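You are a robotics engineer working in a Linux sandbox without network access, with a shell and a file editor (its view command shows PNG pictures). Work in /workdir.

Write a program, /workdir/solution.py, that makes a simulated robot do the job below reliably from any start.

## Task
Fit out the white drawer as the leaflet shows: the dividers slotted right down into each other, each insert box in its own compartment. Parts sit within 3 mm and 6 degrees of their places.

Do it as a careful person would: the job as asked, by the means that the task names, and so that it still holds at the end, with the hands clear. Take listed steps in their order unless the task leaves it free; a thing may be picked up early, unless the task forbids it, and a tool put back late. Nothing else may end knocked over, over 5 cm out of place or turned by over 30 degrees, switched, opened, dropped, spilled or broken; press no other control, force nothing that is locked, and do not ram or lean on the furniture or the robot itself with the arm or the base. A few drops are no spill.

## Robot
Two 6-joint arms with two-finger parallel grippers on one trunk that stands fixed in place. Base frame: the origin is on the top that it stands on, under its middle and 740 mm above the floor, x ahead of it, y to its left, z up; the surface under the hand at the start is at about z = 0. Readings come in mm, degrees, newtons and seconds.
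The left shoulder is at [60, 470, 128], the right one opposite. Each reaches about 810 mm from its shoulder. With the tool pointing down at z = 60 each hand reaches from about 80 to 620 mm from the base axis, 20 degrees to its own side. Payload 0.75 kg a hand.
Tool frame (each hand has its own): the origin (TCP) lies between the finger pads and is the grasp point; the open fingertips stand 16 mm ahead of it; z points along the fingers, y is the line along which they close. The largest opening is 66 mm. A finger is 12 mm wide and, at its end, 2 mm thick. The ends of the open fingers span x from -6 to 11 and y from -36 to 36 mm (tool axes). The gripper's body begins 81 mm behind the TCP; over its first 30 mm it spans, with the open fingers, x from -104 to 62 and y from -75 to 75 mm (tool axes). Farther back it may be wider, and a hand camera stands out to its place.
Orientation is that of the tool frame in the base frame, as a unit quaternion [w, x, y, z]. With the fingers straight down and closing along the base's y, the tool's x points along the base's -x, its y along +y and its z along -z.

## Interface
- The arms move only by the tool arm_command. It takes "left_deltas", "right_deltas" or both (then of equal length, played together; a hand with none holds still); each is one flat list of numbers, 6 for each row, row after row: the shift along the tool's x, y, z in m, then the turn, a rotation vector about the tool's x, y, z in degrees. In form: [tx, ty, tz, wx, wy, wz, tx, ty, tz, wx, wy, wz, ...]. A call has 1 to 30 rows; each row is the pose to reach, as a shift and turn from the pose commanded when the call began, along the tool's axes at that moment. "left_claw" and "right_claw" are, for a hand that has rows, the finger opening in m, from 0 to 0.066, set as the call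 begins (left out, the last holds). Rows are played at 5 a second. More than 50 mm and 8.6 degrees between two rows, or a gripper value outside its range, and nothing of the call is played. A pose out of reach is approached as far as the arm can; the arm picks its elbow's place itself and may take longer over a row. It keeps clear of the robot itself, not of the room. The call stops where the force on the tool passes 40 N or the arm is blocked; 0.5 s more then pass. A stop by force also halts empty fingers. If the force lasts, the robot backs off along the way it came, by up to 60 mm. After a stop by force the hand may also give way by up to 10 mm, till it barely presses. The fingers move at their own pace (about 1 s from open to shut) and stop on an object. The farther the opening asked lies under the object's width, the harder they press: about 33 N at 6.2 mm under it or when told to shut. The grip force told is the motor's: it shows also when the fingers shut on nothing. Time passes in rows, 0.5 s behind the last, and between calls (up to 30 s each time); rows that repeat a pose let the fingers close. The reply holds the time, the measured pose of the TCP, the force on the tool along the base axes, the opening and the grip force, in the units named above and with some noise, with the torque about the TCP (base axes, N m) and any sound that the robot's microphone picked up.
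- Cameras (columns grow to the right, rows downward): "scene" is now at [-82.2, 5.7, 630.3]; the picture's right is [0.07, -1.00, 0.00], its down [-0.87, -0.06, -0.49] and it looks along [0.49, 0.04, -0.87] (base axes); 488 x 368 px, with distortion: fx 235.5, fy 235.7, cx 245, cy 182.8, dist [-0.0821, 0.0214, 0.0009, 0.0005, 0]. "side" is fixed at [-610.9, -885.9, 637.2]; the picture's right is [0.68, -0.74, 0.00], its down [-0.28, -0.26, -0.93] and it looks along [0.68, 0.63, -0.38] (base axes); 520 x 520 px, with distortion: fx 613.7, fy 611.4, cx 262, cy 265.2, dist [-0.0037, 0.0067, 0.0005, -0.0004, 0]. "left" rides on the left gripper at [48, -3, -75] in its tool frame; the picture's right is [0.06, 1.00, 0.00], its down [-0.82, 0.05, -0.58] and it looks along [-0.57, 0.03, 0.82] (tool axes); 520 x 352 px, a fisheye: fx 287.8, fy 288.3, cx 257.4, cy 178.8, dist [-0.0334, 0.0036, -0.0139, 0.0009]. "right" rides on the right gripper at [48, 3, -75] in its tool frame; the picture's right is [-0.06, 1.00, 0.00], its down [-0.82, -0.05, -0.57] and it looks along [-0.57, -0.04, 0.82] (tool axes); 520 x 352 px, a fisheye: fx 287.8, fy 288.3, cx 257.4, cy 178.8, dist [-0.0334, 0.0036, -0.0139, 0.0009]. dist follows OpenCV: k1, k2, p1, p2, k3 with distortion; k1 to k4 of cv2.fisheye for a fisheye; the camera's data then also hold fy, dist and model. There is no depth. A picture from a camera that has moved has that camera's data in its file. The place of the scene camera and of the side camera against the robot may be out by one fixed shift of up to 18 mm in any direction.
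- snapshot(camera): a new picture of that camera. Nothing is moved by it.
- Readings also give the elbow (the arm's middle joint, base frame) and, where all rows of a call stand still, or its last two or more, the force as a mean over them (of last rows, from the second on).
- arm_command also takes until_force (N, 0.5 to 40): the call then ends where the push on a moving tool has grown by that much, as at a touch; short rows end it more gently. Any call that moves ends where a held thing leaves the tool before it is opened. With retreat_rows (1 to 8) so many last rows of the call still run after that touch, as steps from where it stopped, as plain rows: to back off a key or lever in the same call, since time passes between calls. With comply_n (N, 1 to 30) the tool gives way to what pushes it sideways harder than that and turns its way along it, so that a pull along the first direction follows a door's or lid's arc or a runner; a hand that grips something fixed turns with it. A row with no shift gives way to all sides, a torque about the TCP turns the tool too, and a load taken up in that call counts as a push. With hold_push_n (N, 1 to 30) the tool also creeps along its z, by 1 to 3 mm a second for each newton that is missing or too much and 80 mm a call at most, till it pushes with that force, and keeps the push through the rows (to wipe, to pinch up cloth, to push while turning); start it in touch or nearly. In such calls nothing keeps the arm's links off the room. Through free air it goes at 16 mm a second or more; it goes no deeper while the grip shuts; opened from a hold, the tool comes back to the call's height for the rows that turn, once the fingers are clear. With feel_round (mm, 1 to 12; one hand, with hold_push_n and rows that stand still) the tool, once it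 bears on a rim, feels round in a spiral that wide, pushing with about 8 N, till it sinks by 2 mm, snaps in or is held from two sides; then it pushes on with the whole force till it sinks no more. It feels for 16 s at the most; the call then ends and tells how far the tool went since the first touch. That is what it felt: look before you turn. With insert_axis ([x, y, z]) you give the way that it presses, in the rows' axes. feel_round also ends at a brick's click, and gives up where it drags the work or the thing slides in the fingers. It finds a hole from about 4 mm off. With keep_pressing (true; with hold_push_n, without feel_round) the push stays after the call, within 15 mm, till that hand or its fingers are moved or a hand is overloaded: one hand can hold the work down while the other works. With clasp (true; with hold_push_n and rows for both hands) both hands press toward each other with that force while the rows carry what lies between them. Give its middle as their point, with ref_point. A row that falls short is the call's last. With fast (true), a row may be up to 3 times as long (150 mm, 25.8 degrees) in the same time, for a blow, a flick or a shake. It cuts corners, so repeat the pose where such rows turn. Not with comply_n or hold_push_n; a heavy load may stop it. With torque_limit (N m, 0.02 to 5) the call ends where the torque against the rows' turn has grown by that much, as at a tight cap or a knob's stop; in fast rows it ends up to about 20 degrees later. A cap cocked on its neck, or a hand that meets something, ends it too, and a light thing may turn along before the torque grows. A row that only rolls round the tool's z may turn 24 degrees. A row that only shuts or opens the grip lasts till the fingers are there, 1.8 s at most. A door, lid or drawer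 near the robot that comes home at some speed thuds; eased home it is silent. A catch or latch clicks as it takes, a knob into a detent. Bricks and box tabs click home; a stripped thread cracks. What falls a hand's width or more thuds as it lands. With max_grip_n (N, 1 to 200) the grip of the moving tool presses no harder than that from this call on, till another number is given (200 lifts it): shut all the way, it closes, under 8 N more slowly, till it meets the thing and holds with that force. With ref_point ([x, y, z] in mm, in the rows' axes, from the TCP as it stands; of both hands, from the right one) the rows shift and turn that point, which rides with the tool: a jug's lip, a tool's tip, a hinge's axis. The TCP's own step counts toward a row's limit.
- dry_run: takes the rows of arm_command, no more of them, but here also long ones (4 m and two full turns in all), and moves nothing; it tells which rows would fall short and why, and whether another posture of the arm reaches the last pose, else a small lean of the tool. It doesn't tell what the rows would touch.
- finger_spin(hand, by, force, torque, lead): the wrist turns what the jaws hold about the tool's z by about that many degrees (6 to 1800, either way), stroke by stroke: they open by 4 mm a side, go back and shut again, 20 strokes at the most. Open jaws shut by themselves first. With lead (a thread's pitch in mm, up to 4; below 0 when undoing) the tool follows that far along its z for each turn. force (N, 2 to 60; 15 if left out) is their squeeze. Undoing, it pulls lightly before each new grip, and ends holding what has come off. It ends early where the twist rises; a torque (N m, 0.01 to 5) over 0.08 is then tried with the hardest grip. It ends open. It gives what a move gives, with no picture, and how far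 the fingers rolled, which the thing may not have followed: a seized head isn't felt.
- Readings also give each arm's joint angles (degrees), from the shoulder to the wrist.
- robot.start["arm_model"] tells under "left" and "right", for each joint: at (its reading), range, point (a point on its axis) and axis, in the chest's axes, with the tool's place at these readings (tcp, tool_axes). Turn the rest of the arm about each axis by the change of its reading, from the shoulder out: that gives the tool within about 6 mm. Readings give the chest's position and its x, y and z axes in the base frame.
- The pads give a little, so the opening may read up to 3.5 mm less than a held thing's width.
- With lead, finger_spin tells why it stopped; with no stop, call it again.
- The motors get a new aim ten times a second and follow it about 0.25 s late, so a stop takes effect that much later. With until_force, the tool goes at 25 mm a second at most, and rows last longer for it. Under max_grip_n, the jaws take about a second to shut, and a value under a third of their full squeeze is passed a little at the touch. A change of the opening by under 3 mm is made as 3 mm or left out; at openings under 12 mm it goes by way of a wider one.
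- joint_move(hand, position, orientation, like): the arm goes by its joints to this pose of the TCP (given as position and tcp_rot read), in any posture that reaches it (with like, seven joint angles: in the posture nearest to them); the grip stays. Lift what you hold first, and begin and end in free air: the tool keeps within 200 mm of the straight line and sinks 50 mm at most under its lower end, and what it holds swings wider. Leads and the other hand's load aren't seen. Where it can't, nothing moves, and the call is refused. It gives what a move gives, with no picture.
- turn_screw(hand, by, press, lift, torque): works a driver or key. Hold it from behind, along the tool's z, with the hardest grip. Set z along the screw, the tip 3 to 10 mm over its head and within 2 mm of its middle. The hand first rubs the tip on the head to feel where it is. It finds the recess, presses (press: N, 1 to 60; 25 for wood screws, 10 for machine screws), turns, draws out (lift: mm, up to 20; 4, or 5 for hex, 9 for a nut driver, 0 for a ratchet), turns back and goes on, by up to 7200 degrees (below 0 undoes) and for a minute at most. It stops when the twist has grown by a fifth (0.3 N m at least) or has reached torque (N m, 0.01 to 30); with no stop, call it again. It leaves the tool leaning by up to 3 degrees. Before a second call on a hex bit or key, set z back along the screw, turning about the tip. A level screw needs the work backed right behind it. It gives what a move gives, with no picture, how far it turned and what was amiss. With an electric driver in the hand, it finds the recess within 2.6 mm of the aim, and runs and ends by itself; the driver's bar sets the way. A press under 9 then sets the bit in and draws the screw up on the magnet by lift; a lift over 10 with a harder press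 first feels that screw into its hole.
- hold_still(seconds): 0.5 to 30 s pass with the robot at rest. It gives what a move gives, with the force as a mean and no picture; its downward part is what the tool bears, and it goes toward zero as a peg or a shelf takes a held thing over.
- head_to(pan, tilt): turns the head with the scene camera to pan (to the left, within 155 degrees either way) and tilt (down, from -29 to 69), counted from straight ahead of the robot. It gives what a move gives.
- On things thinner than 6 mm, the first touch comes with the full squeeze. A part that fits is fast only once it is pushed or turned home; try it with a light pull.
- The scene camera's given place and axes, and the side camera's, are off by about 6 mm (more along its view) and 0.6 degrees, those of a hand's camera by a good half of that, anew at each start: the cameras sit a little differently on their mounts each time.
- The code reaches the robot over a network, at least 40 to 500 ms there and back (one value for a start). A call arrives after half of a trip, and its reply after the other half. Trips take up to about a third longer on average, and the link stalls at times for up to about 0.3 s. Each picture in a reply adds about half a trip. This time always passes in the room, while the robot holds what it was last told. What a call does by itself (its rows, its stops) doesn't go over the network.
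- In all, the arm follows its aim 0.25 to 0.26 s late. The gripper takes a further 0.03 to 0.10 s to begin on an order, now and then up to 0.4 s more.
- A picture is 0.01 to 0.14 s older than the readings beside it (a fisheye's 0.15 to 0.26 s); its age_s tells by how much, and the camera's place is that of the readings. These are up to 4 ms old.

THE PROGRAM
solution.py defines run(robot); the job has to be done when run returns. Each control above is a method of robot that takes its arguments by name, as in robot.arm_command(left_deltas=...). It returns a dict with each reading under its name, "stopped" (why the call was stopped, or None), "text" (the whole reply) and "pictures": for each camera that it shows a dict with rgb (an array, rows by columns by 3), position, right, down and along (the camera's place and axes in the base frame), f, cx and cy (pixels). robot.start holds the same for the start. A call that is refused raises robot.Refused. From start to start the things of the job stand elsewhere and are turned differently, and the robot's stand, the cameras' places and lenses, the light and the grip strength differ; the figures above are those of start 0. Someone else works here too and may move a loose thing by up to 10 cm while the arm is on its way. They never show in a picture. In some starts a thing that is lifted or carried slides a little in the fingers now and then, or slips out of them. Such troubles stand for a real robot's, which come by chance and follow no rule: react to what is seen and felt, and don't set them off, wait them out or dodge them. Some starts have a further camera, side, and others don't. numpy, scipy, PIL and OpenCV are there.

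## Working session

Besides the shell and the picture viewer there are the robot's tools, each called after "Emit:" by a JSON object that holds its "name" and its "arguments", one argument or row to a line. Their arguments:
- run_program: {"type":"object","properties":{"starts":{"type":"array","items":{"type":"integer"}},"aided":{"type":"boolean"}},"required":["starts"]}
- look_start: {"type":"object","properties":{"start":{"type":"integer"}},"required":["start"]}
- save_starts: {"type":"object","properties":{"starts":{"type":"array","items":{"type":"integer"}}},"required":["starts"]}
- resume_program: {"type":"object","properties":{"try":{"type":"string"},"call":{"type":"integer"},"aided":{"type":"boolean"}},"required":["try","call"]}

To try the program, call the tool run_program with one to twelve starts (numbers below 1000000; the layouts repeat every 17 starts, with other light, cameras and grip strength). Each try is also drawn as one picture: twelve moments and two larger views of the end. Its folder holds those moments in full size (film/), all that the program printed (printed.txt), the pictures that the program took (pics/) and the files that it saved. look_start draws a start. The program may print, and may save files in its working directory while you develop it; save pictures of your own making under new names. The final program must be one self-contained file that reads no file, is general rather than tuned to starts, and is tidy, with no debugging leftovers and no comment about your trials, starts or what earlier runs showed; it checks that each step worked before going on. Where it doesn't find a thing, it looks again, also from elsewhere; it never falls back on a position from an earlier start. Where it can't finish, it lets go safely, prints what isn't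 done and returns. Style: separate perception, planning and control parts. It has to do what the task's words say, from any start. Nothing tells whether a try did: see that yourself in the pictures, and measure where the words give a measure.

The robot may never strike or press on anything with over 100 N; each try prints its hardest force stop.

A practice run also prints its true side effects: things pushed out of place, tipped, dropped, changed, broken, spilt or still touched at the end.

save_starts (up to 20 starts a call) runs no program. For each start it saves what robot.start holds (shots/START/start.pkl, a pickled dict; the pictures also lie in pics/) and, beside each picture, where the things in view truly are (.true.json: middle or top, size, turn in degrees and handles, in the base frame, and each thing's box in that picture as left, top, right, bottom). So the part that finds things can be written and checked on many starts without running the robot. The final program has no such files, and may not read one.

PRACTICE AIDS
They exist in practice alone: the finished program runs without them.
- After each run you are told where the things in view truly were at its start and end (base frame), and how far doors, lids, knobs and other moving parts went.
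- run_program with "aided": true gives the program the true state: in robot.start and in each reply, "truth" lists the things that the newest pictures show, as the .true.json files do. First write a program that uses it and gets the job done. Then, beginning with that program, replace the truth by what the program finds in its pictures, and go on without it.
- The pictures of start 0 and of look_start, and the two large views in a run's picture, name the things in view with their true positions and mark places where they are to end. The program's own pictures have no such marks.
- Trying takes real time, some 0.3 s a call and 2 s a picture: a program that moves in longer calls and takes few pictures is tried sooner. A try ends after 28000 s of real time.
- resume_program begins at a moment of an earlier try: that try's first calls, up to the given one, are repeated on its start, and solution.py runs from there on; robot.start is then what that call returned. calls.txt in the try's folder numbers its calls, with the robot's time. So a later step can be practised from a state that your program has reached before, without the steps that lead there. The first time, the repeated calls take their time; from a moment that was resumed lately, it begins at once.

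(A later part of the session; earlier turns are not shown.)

```bash
cd /workdir; cat src/a_geom.py src/b_picture.py src/c_shapes.py
```

```text
import itertools

import cv2
import numpy as np
from scipy import ndimage
from scipy.spatial.distance import cdist
from scipy.spatial.transform import Rotation

HANDS = ("left", "right")
X, Y, Z = np.eye(3)


# ======================================================================
# Geometry (millimetres; degrees where an angle is named, else radians)
# ======================================================================

def pose(position=(0, 0, 0), rotation=np.eye(3)):
    T = np.eye(4)
    T[:3, :3], T[:3, 3] = rotation, position
    return T


def inverse(T):
    return pose(-T[:3, :3].T @ T[:3, 3], T[:3, :3].T)


def apply(T, points):
    return np.asarray(points, float) @ T[:3, :3].T + T[:3, 3]


def rotation_of(vector):
    return cv2.Rodrigues(np.asarray(vector, float))[0]


def vector_of(rotation):
    return Rotation.from_matrix(rotation).as_rotvec()


def turn(axis, degrees):
    return pose(rotation=rotation_of(axis * np.radians(degrees)))


def on_table(x, y, yaw, z=0.0):
    return pose((x, y, z)) @ turn(Z, yaw)


def above(T, height):
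    return pose(Z * height) @ T


def backed(tool, distance):
    """A tool pose drawn back along the fingers."""
    return tool @ pose(-Z * distance)


def yaw_of(T):
    return np.degrees(np.arctan2(T[1, 0], T[0, 0]))


def tilt_of(T):
    return np.degrees(np.arccos(np.clip(T[2, 2], -1, 1)))


def nudge(T, step):
    """T shifted and turned by a 6-vector given in T's own axes."""
    return T @ pose(step[:3], rotation_of(step[3:]))


def offset(A, B):
    """The 6-vector for which nudge(A, vector) is B."""
    D = inverse(A) @ B
    return np.r_[D[:3, 3], vector_of(D[:3, :3])]


def gap(A, B):
    """Distance and angle (degrees) between two poses."""
    step = offset(A, B)
    return np.linalg.norm(step[:3]), np.degrees(np.linalg.norm(step[3:]))


def unit(v):
    return v / np.maximum(np.linalg.norm(v, axis=-1, keepdims=True), 1e-9)


def spread(shift, degrees):
    """Standard deviations of a pose as a 6-vector."""
    return np.r_[np.ones(3) * shift, np.radians(np.ones(3) * degrees)]


class Chain:
    """Kinematics of one arm: waist, shoulder, elbow and a roll-pitch-roll wrist."""

    JOINTS = [0, 1, 3, 4, 5, 6]

    def __init__(self, model, chest):
        points = np.array(model["point"])[self.JOINTS] + chest
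        at = np.radians(model["at"])[self.JOINTS]
        self.limits = np.radians(model["range"])[self.JOINTS]
        self.mirror = np.sign(model["axis"][0][2])
        self.shoulder = points[1]
        upper = points[2] - points[1]
        self.upper = np.linalg.norm(upper)
        self.fore = np.linalg.norm(points[4] - points[2])
        self.hand = np.linalg.norm(np.array(model["tcp"]) + chest - points[4])
        outward = rotation_of(Z * self.mirror * at[0]) @ X
        self.crook = np.arctan2(upper @ outward, upper[2]) - at[1]

    def frames(self, q):
        """Tool pose, and a point on and the direction of each joint axis."""
        waist = rotation_of(Z * self.mirror * q[0])
        elbow = self.shoulder + waist @ rotation_of(Y * (q[1] + self.crook)) @ Z * self.upper
        fore = waist @ rotation_of(Y * (q[1] + q[2]))
        wrist = elbow + fore[:, 2] * self.fore
        rolled = fore @ rotation_of(Z * self.mirror * q[3])
        tool = rolled @ rotation_of(Y * q[4]) @ rotation_of(Z * self.mirror * q[5])
        points = np.array([self.shoulder, self.shoulder, elbow, wrist, wrist, wrist])
        axes = np.array([Z * self.mirror, waist[:, 1], waist[:, 1], fore[:, 2] * self.mirror,
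                         rolled[:, 1], tool[:, 2] * self.mirror])
        return pose(wrist + tool[:, 2] * self.hand, tool), points, axes

    def forward(self, q):
        return self.frames(q)[0]

    def jacobian(self, q):
        """Shift and turn of the tool, in its own axes, for each joint."""
        T, points, axes = self.frames(q)
        return np.hstack([np.cross(axes, T[:3, 3] - points) @ T[:3, :3], axes @ T[:3, :3]]).T

    def solve(self, T):
        """Elbow-up joint angles for a tool pose, or None if it lies beyond the arm's length."""
        reach = T[:3, 3] - T[:3, 2] * self.hand - self.shoulder
        bend = (reach @ reach - self.upper ** 2 - self.fore ** 2) / (2 * self.upper * self.fore)
        if abs(bend) > 1:
            return None
        bend = np.arccos(bend)
        waist = np.arctan2(reach[1], reach[0])
        lean = (np.arctan2(np.hypot(reach[0], reach[1]), reach[2])
                - np.arctan2(self.fore * np.sin(bend), self.upper + self.fore * np.cos(bend)))
        W = (rotation_of(Z * waist) @ rotation_of(Y * (lean + bend))).T @ T[:3, :3]
        return np.array([self.mirror * waist, lean - self.crook, bend + self.crook,
                         self.mirror * np.arctan2(W[1, 2], W[0, 2]), np.arccos(np.clip(W[2, 2], -1, 1)),
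                         self.mirror * np.arctan2(W[2, 1], -W[2, 0])])


# ======================================================================
# Perception: pictures
# ======================================================================

class Picture:
    """A camera's picture with its lens model and the place that the robot gives for it."""

    FIELD = 1.03      # radians from the axis; beyond it a fisheye's picture is black

    def __init__(self, data):
        self.rgb = np.asarray(data["rgb"], np.float32)
        self.size = np.array(self.rgb.shape[1::-1])
        self.focal = np.array([data["f"], data.get("fy", data["f"])])
        self.centre = np.array([data["cx"], data["cy"]])
        self.dist = np.asarray(data.get("dist", np.zeros(5)), float)
        self.fisheye = data.get("model") == "fisheye"
        u, _, vt = np.linalg.svd(np.c_[data["right"], data["down"], data["along"]])
        self.given = pose(data["position"], u @ vt)

    def project(self, points):
        """Pixels of points given in the camera's frame."""
        k = self.dist
        if self.fisheye:
            radius = np.maximum(np.hypot(points[..., 0], points[..., 1]), 1e-9)
            angle = np.arctan2(radius, points[..., 2])
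            a = np.minimum(angle, 1.2) ** 2
            scale = angle * (1 + a * (k[0] + a * (k[1] + a * (k[2] + a * k[3])))) / radius
            return points[..., :2] * scale[..., None] * self.focal + self.centre
        x, y = np.moveaxis(points[..., :2] / np.maximum(points[..., 2:], 1.0), -1, 0)
        r = np.minimum(x * x + y * y, 4.0)
        scale = 1 + r * (k[0] + r * (k[1] + r * k[4]))
        return np.stack([x * scale + 2 * k[2] * x * y + k[3] * (r + 2 * x * x),
                         y * scale + 2 * k[3] * x * y + k[2] * (r + 2 * y * y)], -1) * self.focal + self.centre

    def rays(self, pixels):
        """Unit directions, in the camera's frame, through pixels."""
        flat = (np.asarray(pixels, float).reshape(-1, 1, 2) - self.centre) / self.focal
        undistort = cv2.fisheye.undistortPoints if self.fisheye else cv2.undistortPoints
        flat = undistort(flat, np.eye(3), self.dist).reshape(np.shape(pixels))
        return unit(np.concatenate([flat, np.ones_like(flat[..., :1])], -1))

    def covers(self, pixels, margin=2):
        inside = np.all((pixels >= margin) & (pixels <= self.size - 1 - margin), -1)
        if self.fisheye:
            inside &= np.linalg.norm(pixels - self.centre, axis=-1) < self.FIELD * self.focal[0] * 0.94 - margin
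        return inside


def sample(image, pixels, method=cv2.INTER_LINEAR):
    """Values of an image at pixels (any leading shape)."""
    shape = pixels.shape[:-1]
    count = int(np.prod(shape))
    grid = np.zeros((count // 512 + 1, 512, 2), np.float32)
    grid.reshape(-1, 2)[:count] = pixels.reshape(-1, 2)
    values = cv2.remap(image, grid, None, method, borderMode=cv2.BORDER_REPLICATE)
    return values.reshape((-1,) + image.shape[2:])[:count].reshape(shape + image.shape[2:])


# ======================================================================
# Perception: what the things look like
# ======================================================================

TABLE, WHITE, PLY, FACE, OAK, GROOVE, RED, BLUE, PAPER, DARK_RED, DARK_BLUE = range(11)
# Warmth (red against blue), redness (red against green) and log brightness of each surface.
LOOKS = np.array([(-0.08, -0.035, -0.4), (0.0, 0.0, 0.0), (0.115, 0.04, 0.15), (0.24, 0.085, -0.25),
                  (0.29, 0.11, -0.2), (0.14, 0.05, -0.7), (0.5, 0.43, -0.95), (-0.41, -0.23, -0.95), (0.03, 0.01, 0.15),
                  (0.5, 0.43, -1.8), (-0.41, -0.23, -1.8)])

PITCH = 54.0            # from one compartment to the next
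HALF_LENGTH, HALF_WIDTH = 105.0, 78.0       # inside of the drawer
FLOOR, RIM, FRONT_TOP, WALL, GROOVE_DEPTH = 9.0, 58.0, 62.0, 15.0, 5.0
HOLDER_FLOOR, HOLDER_TOP = 6.0, 22.0
BOARD, BOARD_HEIGHT, SLOT = 6.0, 45.0, 7.0
BOX, BOX_HEIGHT, BOX_WALL = 46.0, 60.0, 3.0
LONG_AT = (-PITCH / 2, PITCH / 2)
SHORT_AT = (-PITCH, 0.0, PITCH)


class Shape:
    """A union of blocks (x0, x1, y0, y1, z0, z1), each with a surface for its x, y and z faces.

    Its edges may be rounded, and it may taper to `foot` times its width at z = 0.
    """

    def __init__(self, blocks, rounding=0.0, foot=1.0):
        bounds = np.array([block[:6] for block in blocks], float).reshape(-1, 3, 2)
        self.low, self.high = bounds[..., 0], bounds[..., 1]
        self.surfaces = np.array([np.broadcast_to(block[6], 3) for block in blocks])
        self.extent = np.array([self.low.min(0), self.high.max(0)])
        self.corners = np.array(list(itertools.product(*self.extent.T)))
        self.edges, self.bulges = map(np.array, zip(*self._creases(bounds)))
        self.rounding, self.foot, self.flare = rounding, foot, (1 - foot) / self.extent[1, 2]
        self.grain = 0.6 + rounding / 4        # how sharply its edges show
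        self.edges *= foot / (1 - self.flare * self.edges[..., 2:])

    def _creases(self, bounds):
        """Each edge's ends and, where it is convex, the sum of its faces' normals."""
        cuts = [np.unique(bounds[:, axis]) for axis in range(3)]
        middles = np.stack(np.meshgrid(*[(c[1:] + c[:-1]) / 2 for c in cuts], indexing="ij"), -1)[..., None, :]
        solid = np.pad(((middles > self.low) & (middles < self.high)).all(-1).any(-1), 1).astype(int)
        for axis in range(3):
            u, v = (axis + 1) % 3, (axis + 2) % 3
            s = solid.transpose(u, v, axis)
            quarters = np.array([s[1:, 1:], s[:-1, 1:], s[1:, :-1], s[:-1, :-1]])
            kind = np.tensordot([1, 2, 4, 8], quarters, 1) * (quarters.sum(0) % 2)
            for i, j in np.argwhere(kind.any(-1)):
                changes = np.flatnonzero(np.diff(kind[i, j]))
                for first, last in zip(changes, changes[1:]):
                    if kind[i, j, last]:
                        ends = np.empty((2, 3))
                        ends[:, u], ends[:, v], ends[:, axis] = cuts[u][i], cuts[v][j], cuts[axis][[first, last]]
                        bulge = np.zeros(3)
                        bulge[[u, v]] = {1: (-1, -1), 2: (1, -1), 4: (-1, 1), 8: (1, 1)}.get(kind[i, j, last], 0)
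                        yield ends, bulge

    def cast(self, origin, rays):
        """Distance to, surface of and face axis of the first hit of each ray."""
        scale, growth = self.foot + self.flare * origin[2], self.flare * rays[:, 2]
        origin = origin / scale
        rays = rays - growth[:, None] * origin          # a projective map takes the taper out
        slopes = 1 / np.where(np.abs(rays) < 1e-9, 1e-9, rays)
        distance, surface, face = np.full(len(rays), np.inf), np.zeros(len(rays), int), np.zeros(len(rays), int)
        a, b = (self.extent - origin)[:, None] * slopes
        near = np.flatnonzero(np.maximum(np.minimum(a, b).max(1), 0) <= np.maximum(a, b).min(1))
        slopes = slopes[near].T.astype(np.float32)[:, None]
        a, b = (np.array([self.low, self.high]) - origin).astype(np.float32).transpose(0, 2, 1)[..., None] * slopes
        entries = np.minimum(a, b)
        entry = entries.max(0)
        entry[(entry > np.maximum(a, b).min(0)) | (entry < 0)] = np.inf
        block, ray = entry.argmin(0), np.arange(len(near))
        distance[near], face[near] = entry[block, ray], entries[:, block, ray].argmax(0)
        surface[near] = self.surfaces[block, face[near]]
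        hit = np.isfinite(distance)
        distance[hit] *= scale / (1 - growth[hit] * distance[hit])
        return distance, surface, face


def between_slots(half, slots, width=SLOT):
    """The stretches of -half..half that remain between slots."""
    cuts = [-half] + [at + side * width / 2 for at in slots for side in (-1, 1)] + [half]
    return list(zip(cuts[::2], cuts[1::2]))


def drawer_shape():
    """Origin under the middle of the inside; the front with its handle faces -y."""
    a, b, wall = HALF_LENGTH, HALF_WIDTH, (WHITE, WHITE, PLY)
    blocks = [(-a - WALL, a + WALL, -b, b, 0, FLOOR, WHITE), (-a - WALL, a + WALL, b, b + WALL, 0, RIM, wall),
              (-126, 126, -b - WALL, -b, 0, FRONT_TOP, (PLY, WHITE, PLY)), (-40, 40, -b - 31, -b - WALL, 33, 43, OAK)]
    for side in (-1, 1):
        inner, groove, core, outer = side * (a + np.array([0, GROOVE_DEPTH, 10, WALL]))
        blocks.append((*sorted((groove, core)), -b, b, 0, RIM, (GROOVE, GROOVE, PLY)))
        blocks.append((*sorted((core, outer)), -b, b, 0, RIM, wall))
        blocks += [(*sorted((inner, groove)), *span, 0, RIM, (WHITE, GROOVE, PLY)) for span in between_slots(b, LONG_AT)]
    return Shape(blocks)


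def divider_shape(length, slots, slots_up):
    """Origin in the middle of the lower edge, x along the board."""
    lower, upper = (0, BOARD_HEIGHT / 2), (BOARD_HEIGHT / 2, BOARD_HEIGHT)
    whole, cut = (lower, upper) if slots_up else (upper, lower)
    thick, wood = (-BOARD / 2, BOARD / 2), (GROOVE, FACE, PLY)
    return Shape([(-length / 2, length / 2, *thick, *whole, wood)]
                 + [(*span, *thick, *cut, wood) for span in between_slots(length / 2, slots)])


def holder_shape(length, width, slots):
    """Origin under the middle, x along the slots."""
    along = (-length / 2, length / 2)
    return Shape([(*along, -width / 2, width / 2, 0, HOLDER_FLOOR, OAK)]
                 + [(*along, *span, HOLDER_FLOOR, HOLDER_TOP, OAK) for span in between_slots(width / 2, slots, 8)])


def box_shape(colour, inside):
    """Origin under the middle."""
    out, core, inner = BOX / 2 - np.array([0, 0.5, 1]) * BOX_WALL
    blocks = [(-out, out, -out, out, 0, 1, colour), (-inner, inner, -inner, inner, 1, BOX_WALL, inside)]
    for far, near, surfaces in ((out, core, colour), (core, inner, (inside, inside, colour))):
        for span in ((-far, -near), (near, far)):
            blocks += [(*span, -far, far, 1, BOX_HEIGHT, surfaces), (-far, far, *span, 1, BOX_HEIGHT, surfaces)]
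    return Shape(blocks, rounding=1.8, foot=0.925)


HOLDER_SLOTS = {"long": (-30.0, 30.0), "short": (-50.0, 0.0, 50.0)}
SHEET_WIDTH, SHEET_HEIGHT, SHEET_LEAN = 420.0, 302.0, 30.0
# The layout of the leaflet (left, right, bottom, top, darkness): lettering, step numbers, part icons and pictures.
SHEET_PRINT = [(-196, -100, 277, 295, 0.7), (-92, 29, 277, 295, 0.7), (53, 183, 124, 138, 0.7),
               *[(x - 6, x + 6, z, z + 22, 1.0) for x, z in ((-195, 248), (-92, 248), (8, 248), (109, 248), (-193, 116))],
               (-126, -104, 250, 267, 0.4), (178, 195, 247, 269, 1.0), (-124, -107, 114, 137, 1.0),
               *[(x - 40, x + 40, 168, 216, 0.35) for x in (-151, -50, 50, 151)],
               (-200, -100, 15, 105, 0.5), (-85, 35, 35, 110, 0.7), (64, 190, 22, 117, 0.45), (106, 147, 13, 22, 0.6)]
SHAPES = {"drawer": drawer_shape(),
          "long": divider_shape(218, SHORT_AT, True), "short": divider_shape(154, LONG_AT, False),
          "long holder": holder_shape(120, 100, HOLDER_SLOTS["long"]),
          "short holder": holder_shape(100, 140, HOLDER_SLOTS["short"]),
          "red": box_shape(RED, DARK_RED), "blue": box_shape(BLUE, DARK_BLUE),
          "leaflet": Shape([(-SHEET_WIDTH / 2, SHEET_WIDTH / 2, 0, 1, 0, SHEET_HEIGHT, PAPER)])}
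DIVIDERS, BOXES = ("long", "short"), ("red", "blue")
PARTS = DIVIDERS + BOXES        # in the order of the leaflet's steps


def title_of(kind):
    return kind + " divider" * (kind in DIVIDERS) + " insert box" * (kind in BOXES)


class Frame:
    """A pose, in the world or riding on a parent frame; with a kind it is one of the things."""

    def __init__(self, local, parent=None, kind=None):
        self.local, self.parent, self.kind, self.fallen = local, parent, kind, False

    @property
    def title(self):
        return title_of(self.kind)

    @property
    def shape(self):
        return SHAPES[self.kind]

    @property
    def world(self):
        return self.parent.world @ self.local if self.parent else self.local

    @property
    def middle(self):
        return apply(self.world, self.shape.extent.mean(0))

    def contains(self, point):
        inside = apply(inverse(self.world), point)
        return bool(np.all((inside > self.shape.extent[0]) & (inside < self.shape.extent[1])))

    def rides_on(self, frame):
        return self is frame or bool(self.parent and self.parent.rides_on(frame))

    def attach(self, parent):
        self.local = inverse(parent.world) @ self.world if parent else self.world
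        self.parent = parent

    def basis(self):
        """The nudge that each of the frame's six unknowns causes."""
        return np.eye(6)

    def correct(self, step):
        self.local = nudge(self.local, step)


class Hand(Frame):
    """Where a tool truly is: the motors' angles plus their errors, which are its unknowns."""

    def __init__(self, name, chain):
        super().__init__(pose())
        self.name, self.chain = name, chain
        self.motors, self.error, self.opening, self.force = np.zeros(6), np.zeros(6), 0.0, np.zeros(3)

    @property
    def joints(self):
        return self.motors + self.error

    def read(self, reply):
        """Takes over new readings; the finely told position refines the coarsely told angles."""
        angles = np.radians(reply[self.name + "_joint angles"])[Chain.JOINTS]
        T = self.chain.forward(angles)
        J = T[:3, :3] @ self.chain.jacobian(angles)[:3]
        miss = np.array(reply[self.name + "_position"]) - T[:3, 3]
        self.motors = angles + J.T @ np.linalg.solve(J @ J.T + 100 ** 2 * np.eye(3), miss)
        self.opening = reply[self.name + "_width"]
        self.force = np.array(reply.get(self.name + "_mean force", reply[self.name + "_ft_force"]))
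        self.local = self.chain.forward(self.joints)

    def basis(self):
        return self.chain.jacobian(self.joints)

    def correct(self, step):
        self.error = self.error + step
        self.local = self.chain.forward(self.joints)
```

```bash
cd /workdir; cat src/d_fit.py src/e_hand.py
```

```text
# ======================================================================
# Perception: fitting the things' edges to pictures
# ======================================================================

TELLING = np.array([1.0, 1.0, 0.2])       # how much each of the LOOKS tells; brightness changes with the light


def looks_of(rgb):
    """Warmth, redness and log brightness, as in LOOKS."""
    r, g, b = np.moveaxis(np.maximum(rgb, 0), -1, 0)
    return np.stack([(r - b) / (r + b + 12), (r - g) / (r + g + 12), np.log((r + g + b) / 3 + 12)], -1)


def unshaded(looks):
    """The looks less the warmth and redness that shade brings with it."""
    return looks + looks[..., 2:] * np.float32((0.15, 0.055, 0))


def correlate(seen, shown, drawn, region):
    """Slides drawn layers, within a region, over seen ones, where shown: their likeness and overlap at each shift."""
    def total(a, b):
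        return cv2.matchTemplate(np.float32(shown * a), np.float32(region * b), cv2.TM_CCORR)

    overlap = total(1, 1) + 1
    both = seen_only = drawn_only = 0
    for a, b in zip(seen, drawn):
        sum_a, sum_b = total(a, 1), total(1, b)
        both = both + total(a, b) - sum_a * sum_b / overlap
        seen_only = seen_only + total(a * a, 1) - sum_a ** 2 / overlap
        drawn_only = drawn_only + total(1, b * b) - sum_b ** 2 / overlap
    return both / (np.sqrt(np.maximum(seen_only * drawn_only, 0)) * 0.8 + 0.2 * drawn_only + 0.05), overlap


class View:
    """A picture, the frame of its camera and a mask of what the robot hides in it."""

    def __init__(self, picture, camera, hidden=None):
        self.picture, self.camera = picture, camera
        self.hidden = np.zeros(picture.rgb.shape[:2], np.uint8) if hidden is None else hidden
        self._coarse = {}

    def project(self, points):
        return self.picture.project(apply(inverse(self.camera.world), points))

    def shows(self, pixels):
        return self.picture.covers(pixels) & (sample(self.hidden, pixels, cv2.INTER_NEAREST) == 0)

    def trace(self, things, pixels):
        """Distance, surface and face number (-1: none of the things) seen at pixels."""
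        C = self.camera.world
        rays = self.picture.rays(pixels).reshape(-1, 3) @ C[:3, :3].T
        distance, surface, face = np.full(len(rays), np.inf), np.full(len(rays), TABLE), np.full(len(rays), -1)
        for number, thing in enumerate(things):
            T = inverse(thing.world)
            d, s, f = thing.shape.cast(apply(T, C[:3, 3]), rays @ T[:3, :3].T)
            first = d < distance
            distance[first], surface[first], face[first] = d[first], s[first], 3 * number + f[first]
        return [a.reshape(pixels.shape[:-1]) for a in (distance, surface, face)]

    def across(self, points, tangents, grain):
        """Pixels of edge points, a step across the edge at each, and the steps that a mm along each axis makes.

        A step is a pixel long or, close to the camera, `grain` mm.
        """
        pixels = self.project(points)
        slope = np.stack([self.project(points + 0.1 * axis) - pixels for axis in (X, Y, Z)], -1) / 0.1
        along = unit(np.einsum("nij,nj->ni", slope, tangents))
        normals = np.c_[along[:, 1], -along[:, 0]]
        gain = np.einsum("ni,nij->nj", normals, slope)
        length = np.maximum(np.linalg.norm(gain, axis=1) * grain, 1.0)[:, None]
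        return pixels, normals * length, gain / length

    def slopes(self, frame, points, gain, owners):
        """How far the owners' points move in the picture (by gain) with each unknown of a frame."""
        T = frame.world
        rides = {owner: owner.rides_on(frame) - self.camera.rides_on(frame) for owner in set(owners)}
        gain = gain @ T[:3, :3] * np.array([rides[owner] for owner in owners])[:, None]
        return np.hstack([gain, np.cross(apply(inverse(T), points), gain)]) @ frame.basis()

    def on_level(self, pixels, height):
        """The points at a height that are seen at pixels."""
        C = self.camera.world
        rays = self.picture.rays(pixels) @ C[:3, :3].T
        return C[:3, 3] + rays * (height - C[2, 3]) / np.minimum(rays[..., 2:], -1e-3)

    def coarse(self, scale):
        """Pixels, looks and validity of the picture at a coarser scale."""
        if scale not in self._coarse:
            size = self.picture.size // scale
            pixels = (np.stack(np.meshgrid(*map(np.arange, size)), -1) + 0.5) * scale - 0.5
            looks = looks_of(cv2.resize(self.picture.rgb, tuple(size), interpolation=cv2.INTER_AREA))
            self._coarse[scale] = pixels, looks - np.median(looks, (0, 1)), self.shows(pixels).astype(np.float32)
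        return self._coarse[scale]

    def match_colours(self, things, tracked, reach, scale):
        """Slides the drawn colours of the tracked things over the picture: best likeness and its shift."""
        pixels, seen, shown = self.coarse(scale)
        corners = self.project(np.vstack([apply(thing.world, thing.shape.corners) for thing in tracked])) / scale
        margin = 4 + 0.1 * np.ptp(corners, axis=0)
        (left, top), (right, bottom) = np.clip([corners.min(0) - margin, corners.max(0) + margin],
                                               0, shown.shape[::-1]).astype(int)
        if min(right - left, bottom - top) < 3:
            return 0.0, np.zeros(2)
        _, surface, face = self.trace(things, pixels[top:bottom, left:right])
        mine = np.isin(face // 3, [things.index(thing) for thing in tracked]).astype(np.uint8)
        if not mine.any():
            return 0.0, np.zeros(2)
        region = cv2.dilate(mine, np.ones((7, 7), np.uint8)).astype(np.float32)
        pad = reach // scale
        window = np.s_[top:bottom + 2 * pad, left:right + 2 * pad]
        seen, drawn = (np.moveaxis(unshaded(looks) * TELLING, -1, 0) for looks in (seen, LOOKS[surface]))
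        score, overlap = correlate([np.pad(layer, pad)[window] for layer in seen], np.pad(shown, pad)[window], drawn, region)
        score *= (overlap / overlap.max()) ** 0.15
        return score.max(), (np.array(np.unravel_index(score.argmax(), score.shape))[::-1] - pad) * scale


class Probes:
    """Short scan lines across the edges that a view should show, and the edges found along them."""

    STEP = 0.5        # px between the readings of a scan line

    def __init__(self, view, points, tangents, owners, expected, leeway, trust, reach, grain=0.0):
        self.view, self.points, self.owners, self.trust = view, points, owners, trust
        self.pixels, self.normals, self.gain = view.across(points, tangents, grain)
        self.contrast = np.linalg.norm(expected * TELLING, axis=1) > 0.1
        self._scan(expected, leeway, reach)

    def _scan(self, expected, leeway, reach):
        s = np.arange(-reach - 2, reach + 2.01, self.STEP)
        line = self.pixels[:, None] + self.normals[:, None] * s[:, None]
        aside = self.normals[:, None, ::-1] * (1, -1)
        rgb = np.mean([sample(self.view.picture.rgb, line + k * aside, cv2.INTER_CUBIC) for k in (-1.2, 0, 1.2)], 0)
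        slope = ndimage.gaussian_filter1d(rgb, 1.2, 1, order=1) / self.STEP
        strength = np.linalg.norm(slope @ np.array([(0.25, 0.25, 0.25), (1, 0, -1), (0.5, -0.5, 0)]).T, axis=-1)
        before, here, after = strength[:, 3:-5], strength[:, 4:-4], strength[:, 5:-3]
        peak = (here > before) & (here >= after)
        self.found = s[4:-4] + peak * self.STEP * 0.5 * (after - before) / np.maximum(2 * here - before - after, 1e-6)
        looks = looks_of(rgb)
        change = looks[:, 7:-1] - looks[:, 1:-7]
        likeness = np.exp(-0.5 * ((unshaded(change - expected[:, None]) / leeway[:, None]) ** 2).sum(-1))
        clarity = here / (rgb[:, 4:-4].mean(-1) + 40)
        shown = self.view.shows(line)
        self.quality = peak * likeness * clarity ** 2 / (clarity ** 2 + 0.06 ** 2) * shown[:, 4:-4]


def probe_things(view, things, tracked, reach):
    """Probes on the visible edges of the tracked things, or None; the other things only hide them."""
    ends = np.concatenate([apply(thing.world, thing.shape.edges) for thing in tracked])
    owners = np.concatenate([[thing] * len(thing.shape.edges) for thing in tracked])
    pixels, spacing = view.project(ends), 5.0 if view.picture.fisheye else 3.0
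    counts = np.minimum(np.linalg.norm(pixels[:, 1] - pixels[:, 0], axis=1) / spacing + 0.3, 80).astype(int)
    edge = np.repeat(np.arange(len(ends)), counts)
    share = (np.arange(len(edge)) - (np.cumsum(counts) - counts)[edge] + 0.5) / counts[edge]
    run = ends[edge, 1] - ends[edge, 0]
    points, tangents = ends[edge, 0] + run * share[:, None], unit(run)
    grain = np.array([owner.shape.grain for owner in owners])[edge]
    pixels, normals, _ = view.across(points, tangents, grain)
    keep = np.flatnonzero(view.shows(pixels))
    if len(keep):
        distance = np.linalg.norm(points[keep] - view.camera.world[:3, 3], axis=1)
        keep = keep[view.trace(things, pixels[keep])[0] > distance - 0.5]
    if not len(keep):
        return None
    _, surface, face = view.trace(things, pixels[keep] + normals[keep] * np.array([-2.2, -0.3, 0.3, 2.2])[:, None, None])
    looks = LOOKS[surface]
    inner, outer = looks[2] - looks[1], looks[3] - looks[0]
    clean = (surface[0] == surface[1]) & (surface[2] == surface[3]) & (face[0] == face[1]) & (face[2] == face[3])
    stark = (inner[:, 0] * outer[:, 0] > 0.01) & (np.abs(outer[:, 0] - inner[:, 0]) < 1.2 * np.abs(inner[:, 0]))
    trust = np.where(stark, np.where(clean, 1.0, 0.4), 0.25 * (clean & (face[1] % 3 != face[2] % 3)))
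    trust /= 1 + np.bincount(edge[keep], trust > 0)[edge[keep]] / 12
    used = trust > 0
    if not used.any():
        return None
    leeway = np.where((surface == PAPER).any(0)[:, None], (0.12, 0.08, 1.0), (0.06, 0.045, 1.0)) + 0.45 * np.abs(outer)
    leeway[(np.abs(looks[..., 1]) > 0.2).all(0), :2] += 0.2        # strong colours change with the light
    keep = keep[used]
    bulges = np.concatenate([thing.shape.bulges @ thing.world[:3, :3].T for thing in tracked])[edge[keep]]
    outward = unit(np.cross(tangents[keep], points[keep] - view.camera.world[:3, 3]))
    jut = (outward * bulges).sum(1)
    worn = (jut - np.clip(jut, -1, 1)) * [owner.shape.rounding for owner in owners[edge[keep]]]
    return Probes(view, points[keep] - outward * worn[:, None], tangents[keep], owners[edge[keep]],
                  outer[used], leeway[used], trust[used], reach, grain[keep])


class Belief:
    """The joint uncertainty of all frames: of the things, the hands and the scene camera."""

    def __init__(self):
        self.frames, self.covariance = [], np.zeros((0, 0))

    def span(self, frames):
        return np.concatenate([6 * self.frames.index(frame) + np.arange(6) for frame in frames])

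    def doubt(self, *frames):
        return self.covariance[np.ix_(self.span(frames), self.span(frames))]

    def loosen(self, frame, deviations, about=pose()):
        """Adds uncertainty, given in the axes of a pose `about` within the frame."""
        R, lever = about[:3, :3], np.cross(about[:3, 3], about[:3, :3].T).T
        moves = np.block([[R, lever], [np.zeros((3, 3)), R]]) * deviations
        self.covariance[np.ix_(self.span([frame]), self.span([frame]))] += moves @ moves.T

    def reset(self, frame, deviations, about=pose()):
        if frame not in self.frames:
            self.frames.append(frame)
            self.covariance = np.pad(self.covariance, (0, 6))
        self.covariance[self.span([frame])] = self.covariance[:, self.span([frame])] = 0
        self.loosen(frame, deviations, about)

    def save(self):
        return self.covariance.copy(), [(frame, dict(vars(frame))) for frame in self.frames]

    def restore(self, saved):
        self.covariance, self.frames = saved[0].copy(), [frame for frame, _ in saved[1]]
        for frame, state in saved[1]:
            vars(frame).update(state)

    def fit(self, views, things, tracked, reaches, slide=0):
        """Fits the tracked things in the views and passes what that tells on to all other frames.

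        With `slide` (px), the things' colours are first slid onto those in each picture.
        """
        riders = list(tracked) + [view.camera for view in views]
        involved = [frame for frame in self.frames if any(rider.rides_on(frame) for rider in riders)]
        fit = Fit(involved, self.doubt(*involved))
        for view in views if slide else ():
            fit.slide(view, tracked[0], view.match_colours(things, tracked, slide, 4 if slide > 20 else 2)[1])
        fit.run(lambda reach: [probe_things(view, things, tracked, reach) for view in views], reaches)
        gain = np.linalg.solve(fit.prior, self.covariance[self.span(involved)]).T
        for frame, step in zip(self.frames, (gain @ fit.moved).reshape(-1, 6)):
            if frame not in involved:
                frame.correct(step)
        self.covariance = self.covariance - gain @ (fit.prior - fit.covariance) @ gain.T
        self.covariance = (self.covariance + self.covariance.T) / 2
        return fit


class Fit:
    """Corrects frames, within their prior covariance, so that predicted edges meet pictured ones."""

    NOISE = 0.35      # px
    CLUTTER = 0.06    # an edge of less quality than this counts as not found

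    def __init__(self, frames, prior):
        self.frames, self.prior, self.covariance = frames, prior, prior
        self.moved, self.score, self.probes = np.zeros(len(prior)), 0.0, []
        self.owners = self.matched = self.trust = np.zeros(0)

    def slide(self, view, thing, shift):
        """The likeliest correction that shifts a thing so in a picture."""
        middle = np.tile(thing.middle, (2, 1))
        gain = np.stack([view.project(middle[0] + axis) - view.project(middle[0]) for axis in (X, Y, Z)], -1)
        J = np.hstack([view.slopes(frame, middle, gain, [thing, thing]) for frame in self.frames])
        self._correct(self.prior @ J.T @ np.linalg.solve(J @ self.prior @ J.T + 2 * np.eye(2), shift))

    def run(self, probe, reaches):
        """`probe(reach)` gives the Probes for the frames as they stand."""
        for reach in reaches:
            self.probes = [p for p in probe(reach) if p]
            if self.probes:
                self._improve(reach)
        return self

    def in_view(self, *things):
        """The weight of each probe on a clear edge of the things, or of any thing."""
        return self.trust * np.array([not things or owner in things for owner in self.owners], bool)

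    def support(self, *things):
        """The share of those edges that was found; 0 if hardly any is in view."""
        weights = self.in_view(*things)
        return float(weights @ self.matched) / (weights.sum() + 0.5)

    def evidence(self):
        """What the edges found say for the fit, less what those not found say against it."""
        return float(self.trust @ (3.0 * self.matched - 2))

    def _correct(self, step):
        self.moved = self.moved + step
        for frame, part in zip(self.frames, step.reshape(-1, 6)):
            frame.correct(part)

    def _improve(self, reach):
        J = np.block([[p.view.slopes(frame, p.points, p.gain, p.owners) for frame in self.frames] for p in self.probes])
        quality, found, trust, contrast, self.owners = (np.concatenate([getattr(p, name) for p in self.probes])
                                                        for name in ("quality", "found", "trust", "contrast", "owners"))
        stiffness = np.linalg.inv(self.prior)
        best = np.argsort(-quality, 1)[:, :max(3, int(reach * 0.6))]
        quality, found = np.take_along_axis(quality, best, 1), np.take_along_axis(found, best, 1)

        def settle(step, widths):
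            for width in widths:
                pull = quality * np.exp(-0.5 * np.minimum(((found - (J @ step)[:, None]) / width) ** 2, 60))
                match, pull = pull.max(1), pull ** 2
                aim = (pull * found).sum(1) / np.maximum(pull.sum(1), 1e-30)
                weight = trust * match / (match + 2 * self.CLUTTER) / max(self.NOISE, width / 2) ** 2
                information = J.T * weight @ J + stiffness
                step = np.linalg.solve(information, J.T @ (weight * aim) - stiffness @ self.moved)
            total = step + self.moved
            return trust @ np.log1p(match / self.CLUTTER) - 0.5 * total @ stiffness @ total, step, information, match

        results = [settle(np.zeros(len(self.prior)), np.geomspace(reach / 2, 0.7, 10))]
        if reach > 5:
            results += [settle(step, np.geomspace(2.5, 0.7, 7)) for step in self._guesses(J, quality, found, trust, reach)]
        self.score, step, information, match = max(results, key=lambda result: result[0])
        self.covariance = np.linalg.inv(information)
        self.matched, self.trust = match > self.CLUTTER, trust * contrast
        self._correct(step)

    def _guesses(self, J, quality, found, trust, reach):
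        """The most promising of many steps drawn from the frames' uncertainty."""
        draws = np.random.default_rng(0).standard_normal((100 * reach, len(J.T))) @ np.linalg.cholesky(self.prior).T
        shifts = draws @ J.T
        scale = min(1.0, 0.55 * reach / max(shifts.std(), 1e-6))
        grid = np.arange(-reach - 6, reach + 7)
        table = (quality[..., None] * np.exp(-0.5 * ((found[..., None] - grid) / 2.0) ** 2)).max(1)
        cells = np.clip(np.rint(shifts * scale - grid[0]).astype(int), 0, len(grid) - 1)
        scores = np.log1p(table / (3 * self.CLUTTER))[np.arange(len(J)), cells] @ trust
        return draws[np.argsort(-scores)[:reach]] * scale


# ======================================================================
# Perception: the robot in its own pictures
# ======================================================================

FINGERTIPS = pose((3.8, 0, 16.5))       # the middle of the fingers' ends, in the tool frame
# Outline of the finger on the +y side, in the tool frame with the gripper shut.
FINGER_EDGES = np.array([((-24.8, 6.5, -50), (-1.1, 0.1, 16.5)), ((-1.1, 0.1, 16.5), (8.8, 0.1, 16.5)),
                         ((8.8, 1.9, 16.5), (16.9, 18.2, -23)), ((25.1, 10, -43.1), (25.1, 24.6, -43.1))])
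KNUCKLE, KNUCKLE_RADIUS = np.array([17.1, 26.6, -49.3]), 10.1
MIRROR = np.array([1, -1, 1])


def knuckle_points(degrees):
    angles = np.radians(degrees)
    return KNUCKLE + KNUCKLE_RADIUS * np.c_[np.cos(angles), 0 * angles, np.sin(angles)]


def finger_outline(opening):
    """Points and tangents of the outline of both fingers as the hand's camera sees it."""
    arc = knuckle_points(np.linspace(25, -55, 9))
    points, tangents = [(arc[1:] + arc[:-1]) / 2], [unit(arc[1:] - arc[:-1])]
    for (a, b), count in zip(FINGER_EDGES, (24, 5, 20, 8)):
        points.append(a + (b - a) * (np.arange(count)[:, None] + 1) / (count + 1))
        tangents.append(np.tile(unit(b - a), (count, 1)))
    points, tangents = np.vstack(points) + Y * opening / 2, np.vstack(tangents)
    return np.r_[points, points * MIRROR], np.r_[tangents, -tangents * MIRROR]


def fit_mount(mount, shots):
    """Finds how the camera sits on the hand from (picture, opening) pairs that show its fingers."""
    hand = Frame(pose())
    camera = Frame(mount, hand)

    def probe(reach):
        for picture, opening in shots:
            points, tangents = finger_outline(opening)
            each = np.ones((len(points), 1))
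            yield Probes(View(picture, camera), points, tangents, np.array([hand] * len(points)),
                         each * (-0.07, -0.04, 1.0), each * (0.08, 0.06, 1.05), each[:, 0] * 0.5, reach)

    fit = Fit([camera], np.diag(spread(4.0, 0.35) ** 2)).run(probe, (30, 16, 8, 3, 2))
    return camera.local, fit.support()


def fill_outline(mask, view, points, value=1):
    """Fills a closed outline whose sides are straight in the world."""
    run = np.roll(points, -1, 0) - points
    dense = (points[:, None] + run[:, None] * np.linspace(0, 1, 8, endpoint=False)[:, None]).reshape(-1, 3)
    cv2.fillPoly(mask, [np.rint(view.project(dense)).astype(np.int32)], value)


def finger_mask(view, tool, opening):
    """What its own fingers hide from a hand's camera."""
    outline = np.vstack([(-35, 9.3, -79), FINGER_EDGES[0], FINGER_EDGES[1, 1], FINGER_EDGES[2, 0], (18.3, 21.1, -30),
                         knuckle_points(np.linspace(50, -60, 7)), (21, 27, -60), (20, 27, -85)])
    knuckle = knuckle_points(np.linspace(60, -60, 7))
    mask = np.zeros(view.hidden.shape, np.uint8)
    for part in (outline, np.r_[knuckle[1:], knuckle[:0:-1] - Y * 19]):
        for side in (1, MIRROR):
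            fill_outline(mask, view, apply(tool, (part + Y * opening / 2) * side))
    return cv2.dilate(mask, np.ones((7, 7), np.uint8))


def beads(a, b, radius, count):
    """A row of spheres (x, y, z, radius) from a to b."""
    return np.c_[np.linspace(a, b, count), np.full(count, radius)]


def moved_balls(T, balls):
    return np.c_[apply(T, balls[:, :3]), balls[:, 3]]


FINGER_BALLS = np.vstack([beads((0, 1, 15.5), (-23, 7, -50), 1, 9), beads((8, 1, 15.5), (17, 6, -33), 1, 7),
                          beads((8, 1, 15.5), (18, 21, -30), 1, 7), beads((0, 1, 15.5), (-21, 26, -45), 1, 9),
                          beads((17, 12, -49), (17, 22, -49), 11, 2), beads((-15, 17, -66), (8, 17, -66), 16, 2)])
GRIPPER_BALLS = [np.vstack([beads((x, -63, -95), (x, 63, -95), 18, 7) for x in (-14, 14)]),
                 np.vstack([beads((-45, y, -126), (-88, y, -112), 21, 3) for y in (-12, 12)]),
                 beads((52, 0, -81), (34, 0, -98), 16, 2), beads((0, 0, -130), (0, 0, -200), 42, 3)]


def gripper_balls(opening):
    """Spheres round the fingers and the gripper, in convex groups, in the tool frame."""
    finger = FINGER_BALLS + (0, opening / 2, 0, 0)
    return [finger, finger * (1, -1, 1, 1)] + GRIPPER_BALLS


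def arm_balls(chain, joints, opening):
    """The same in the world, with the forearm and the upper arm."""
    T, (shoulder, _, elbow, wrist, _, _), _ = chain.frames(joints)
    return ([moved_balls(T, group) for group in gripper_balls(opening)]
            + [beads(elbow, wrist, 42, 7), beads(shoulder, elbow, 45, 7)])


def ball_mask(view, groups):
    """What groups of spheres hide from a camera."""
    mask = np.zeros(view.hidden.shape, np.uint8)
    C = view.camera.world
    ring = np.c_[np.cos(np.arange(8) * np.pi / 4), np.sin(np.arange(8) * np.pi / 4)]
    for group in groups:
        sight = group[:, :3] - C[:3, 3]
        ahead = unit(sight) @ C[:3, 2] > 0.2
        if ahead.any():
            radii = 2 + 1.1 * view.picture.focal[0] * group[ahead, 3] / np.linalg.norm(sight[ahead], axis=1)
            rim = view.project(group[ahead, :3])[:, None] + radii[:, None, None] * ring
            cv2.fillConvexPoly(mask, cv2.convexHull(np.rint(rim).astype(np.int32).reshape(-1, 2)), 1)
    return mask
```

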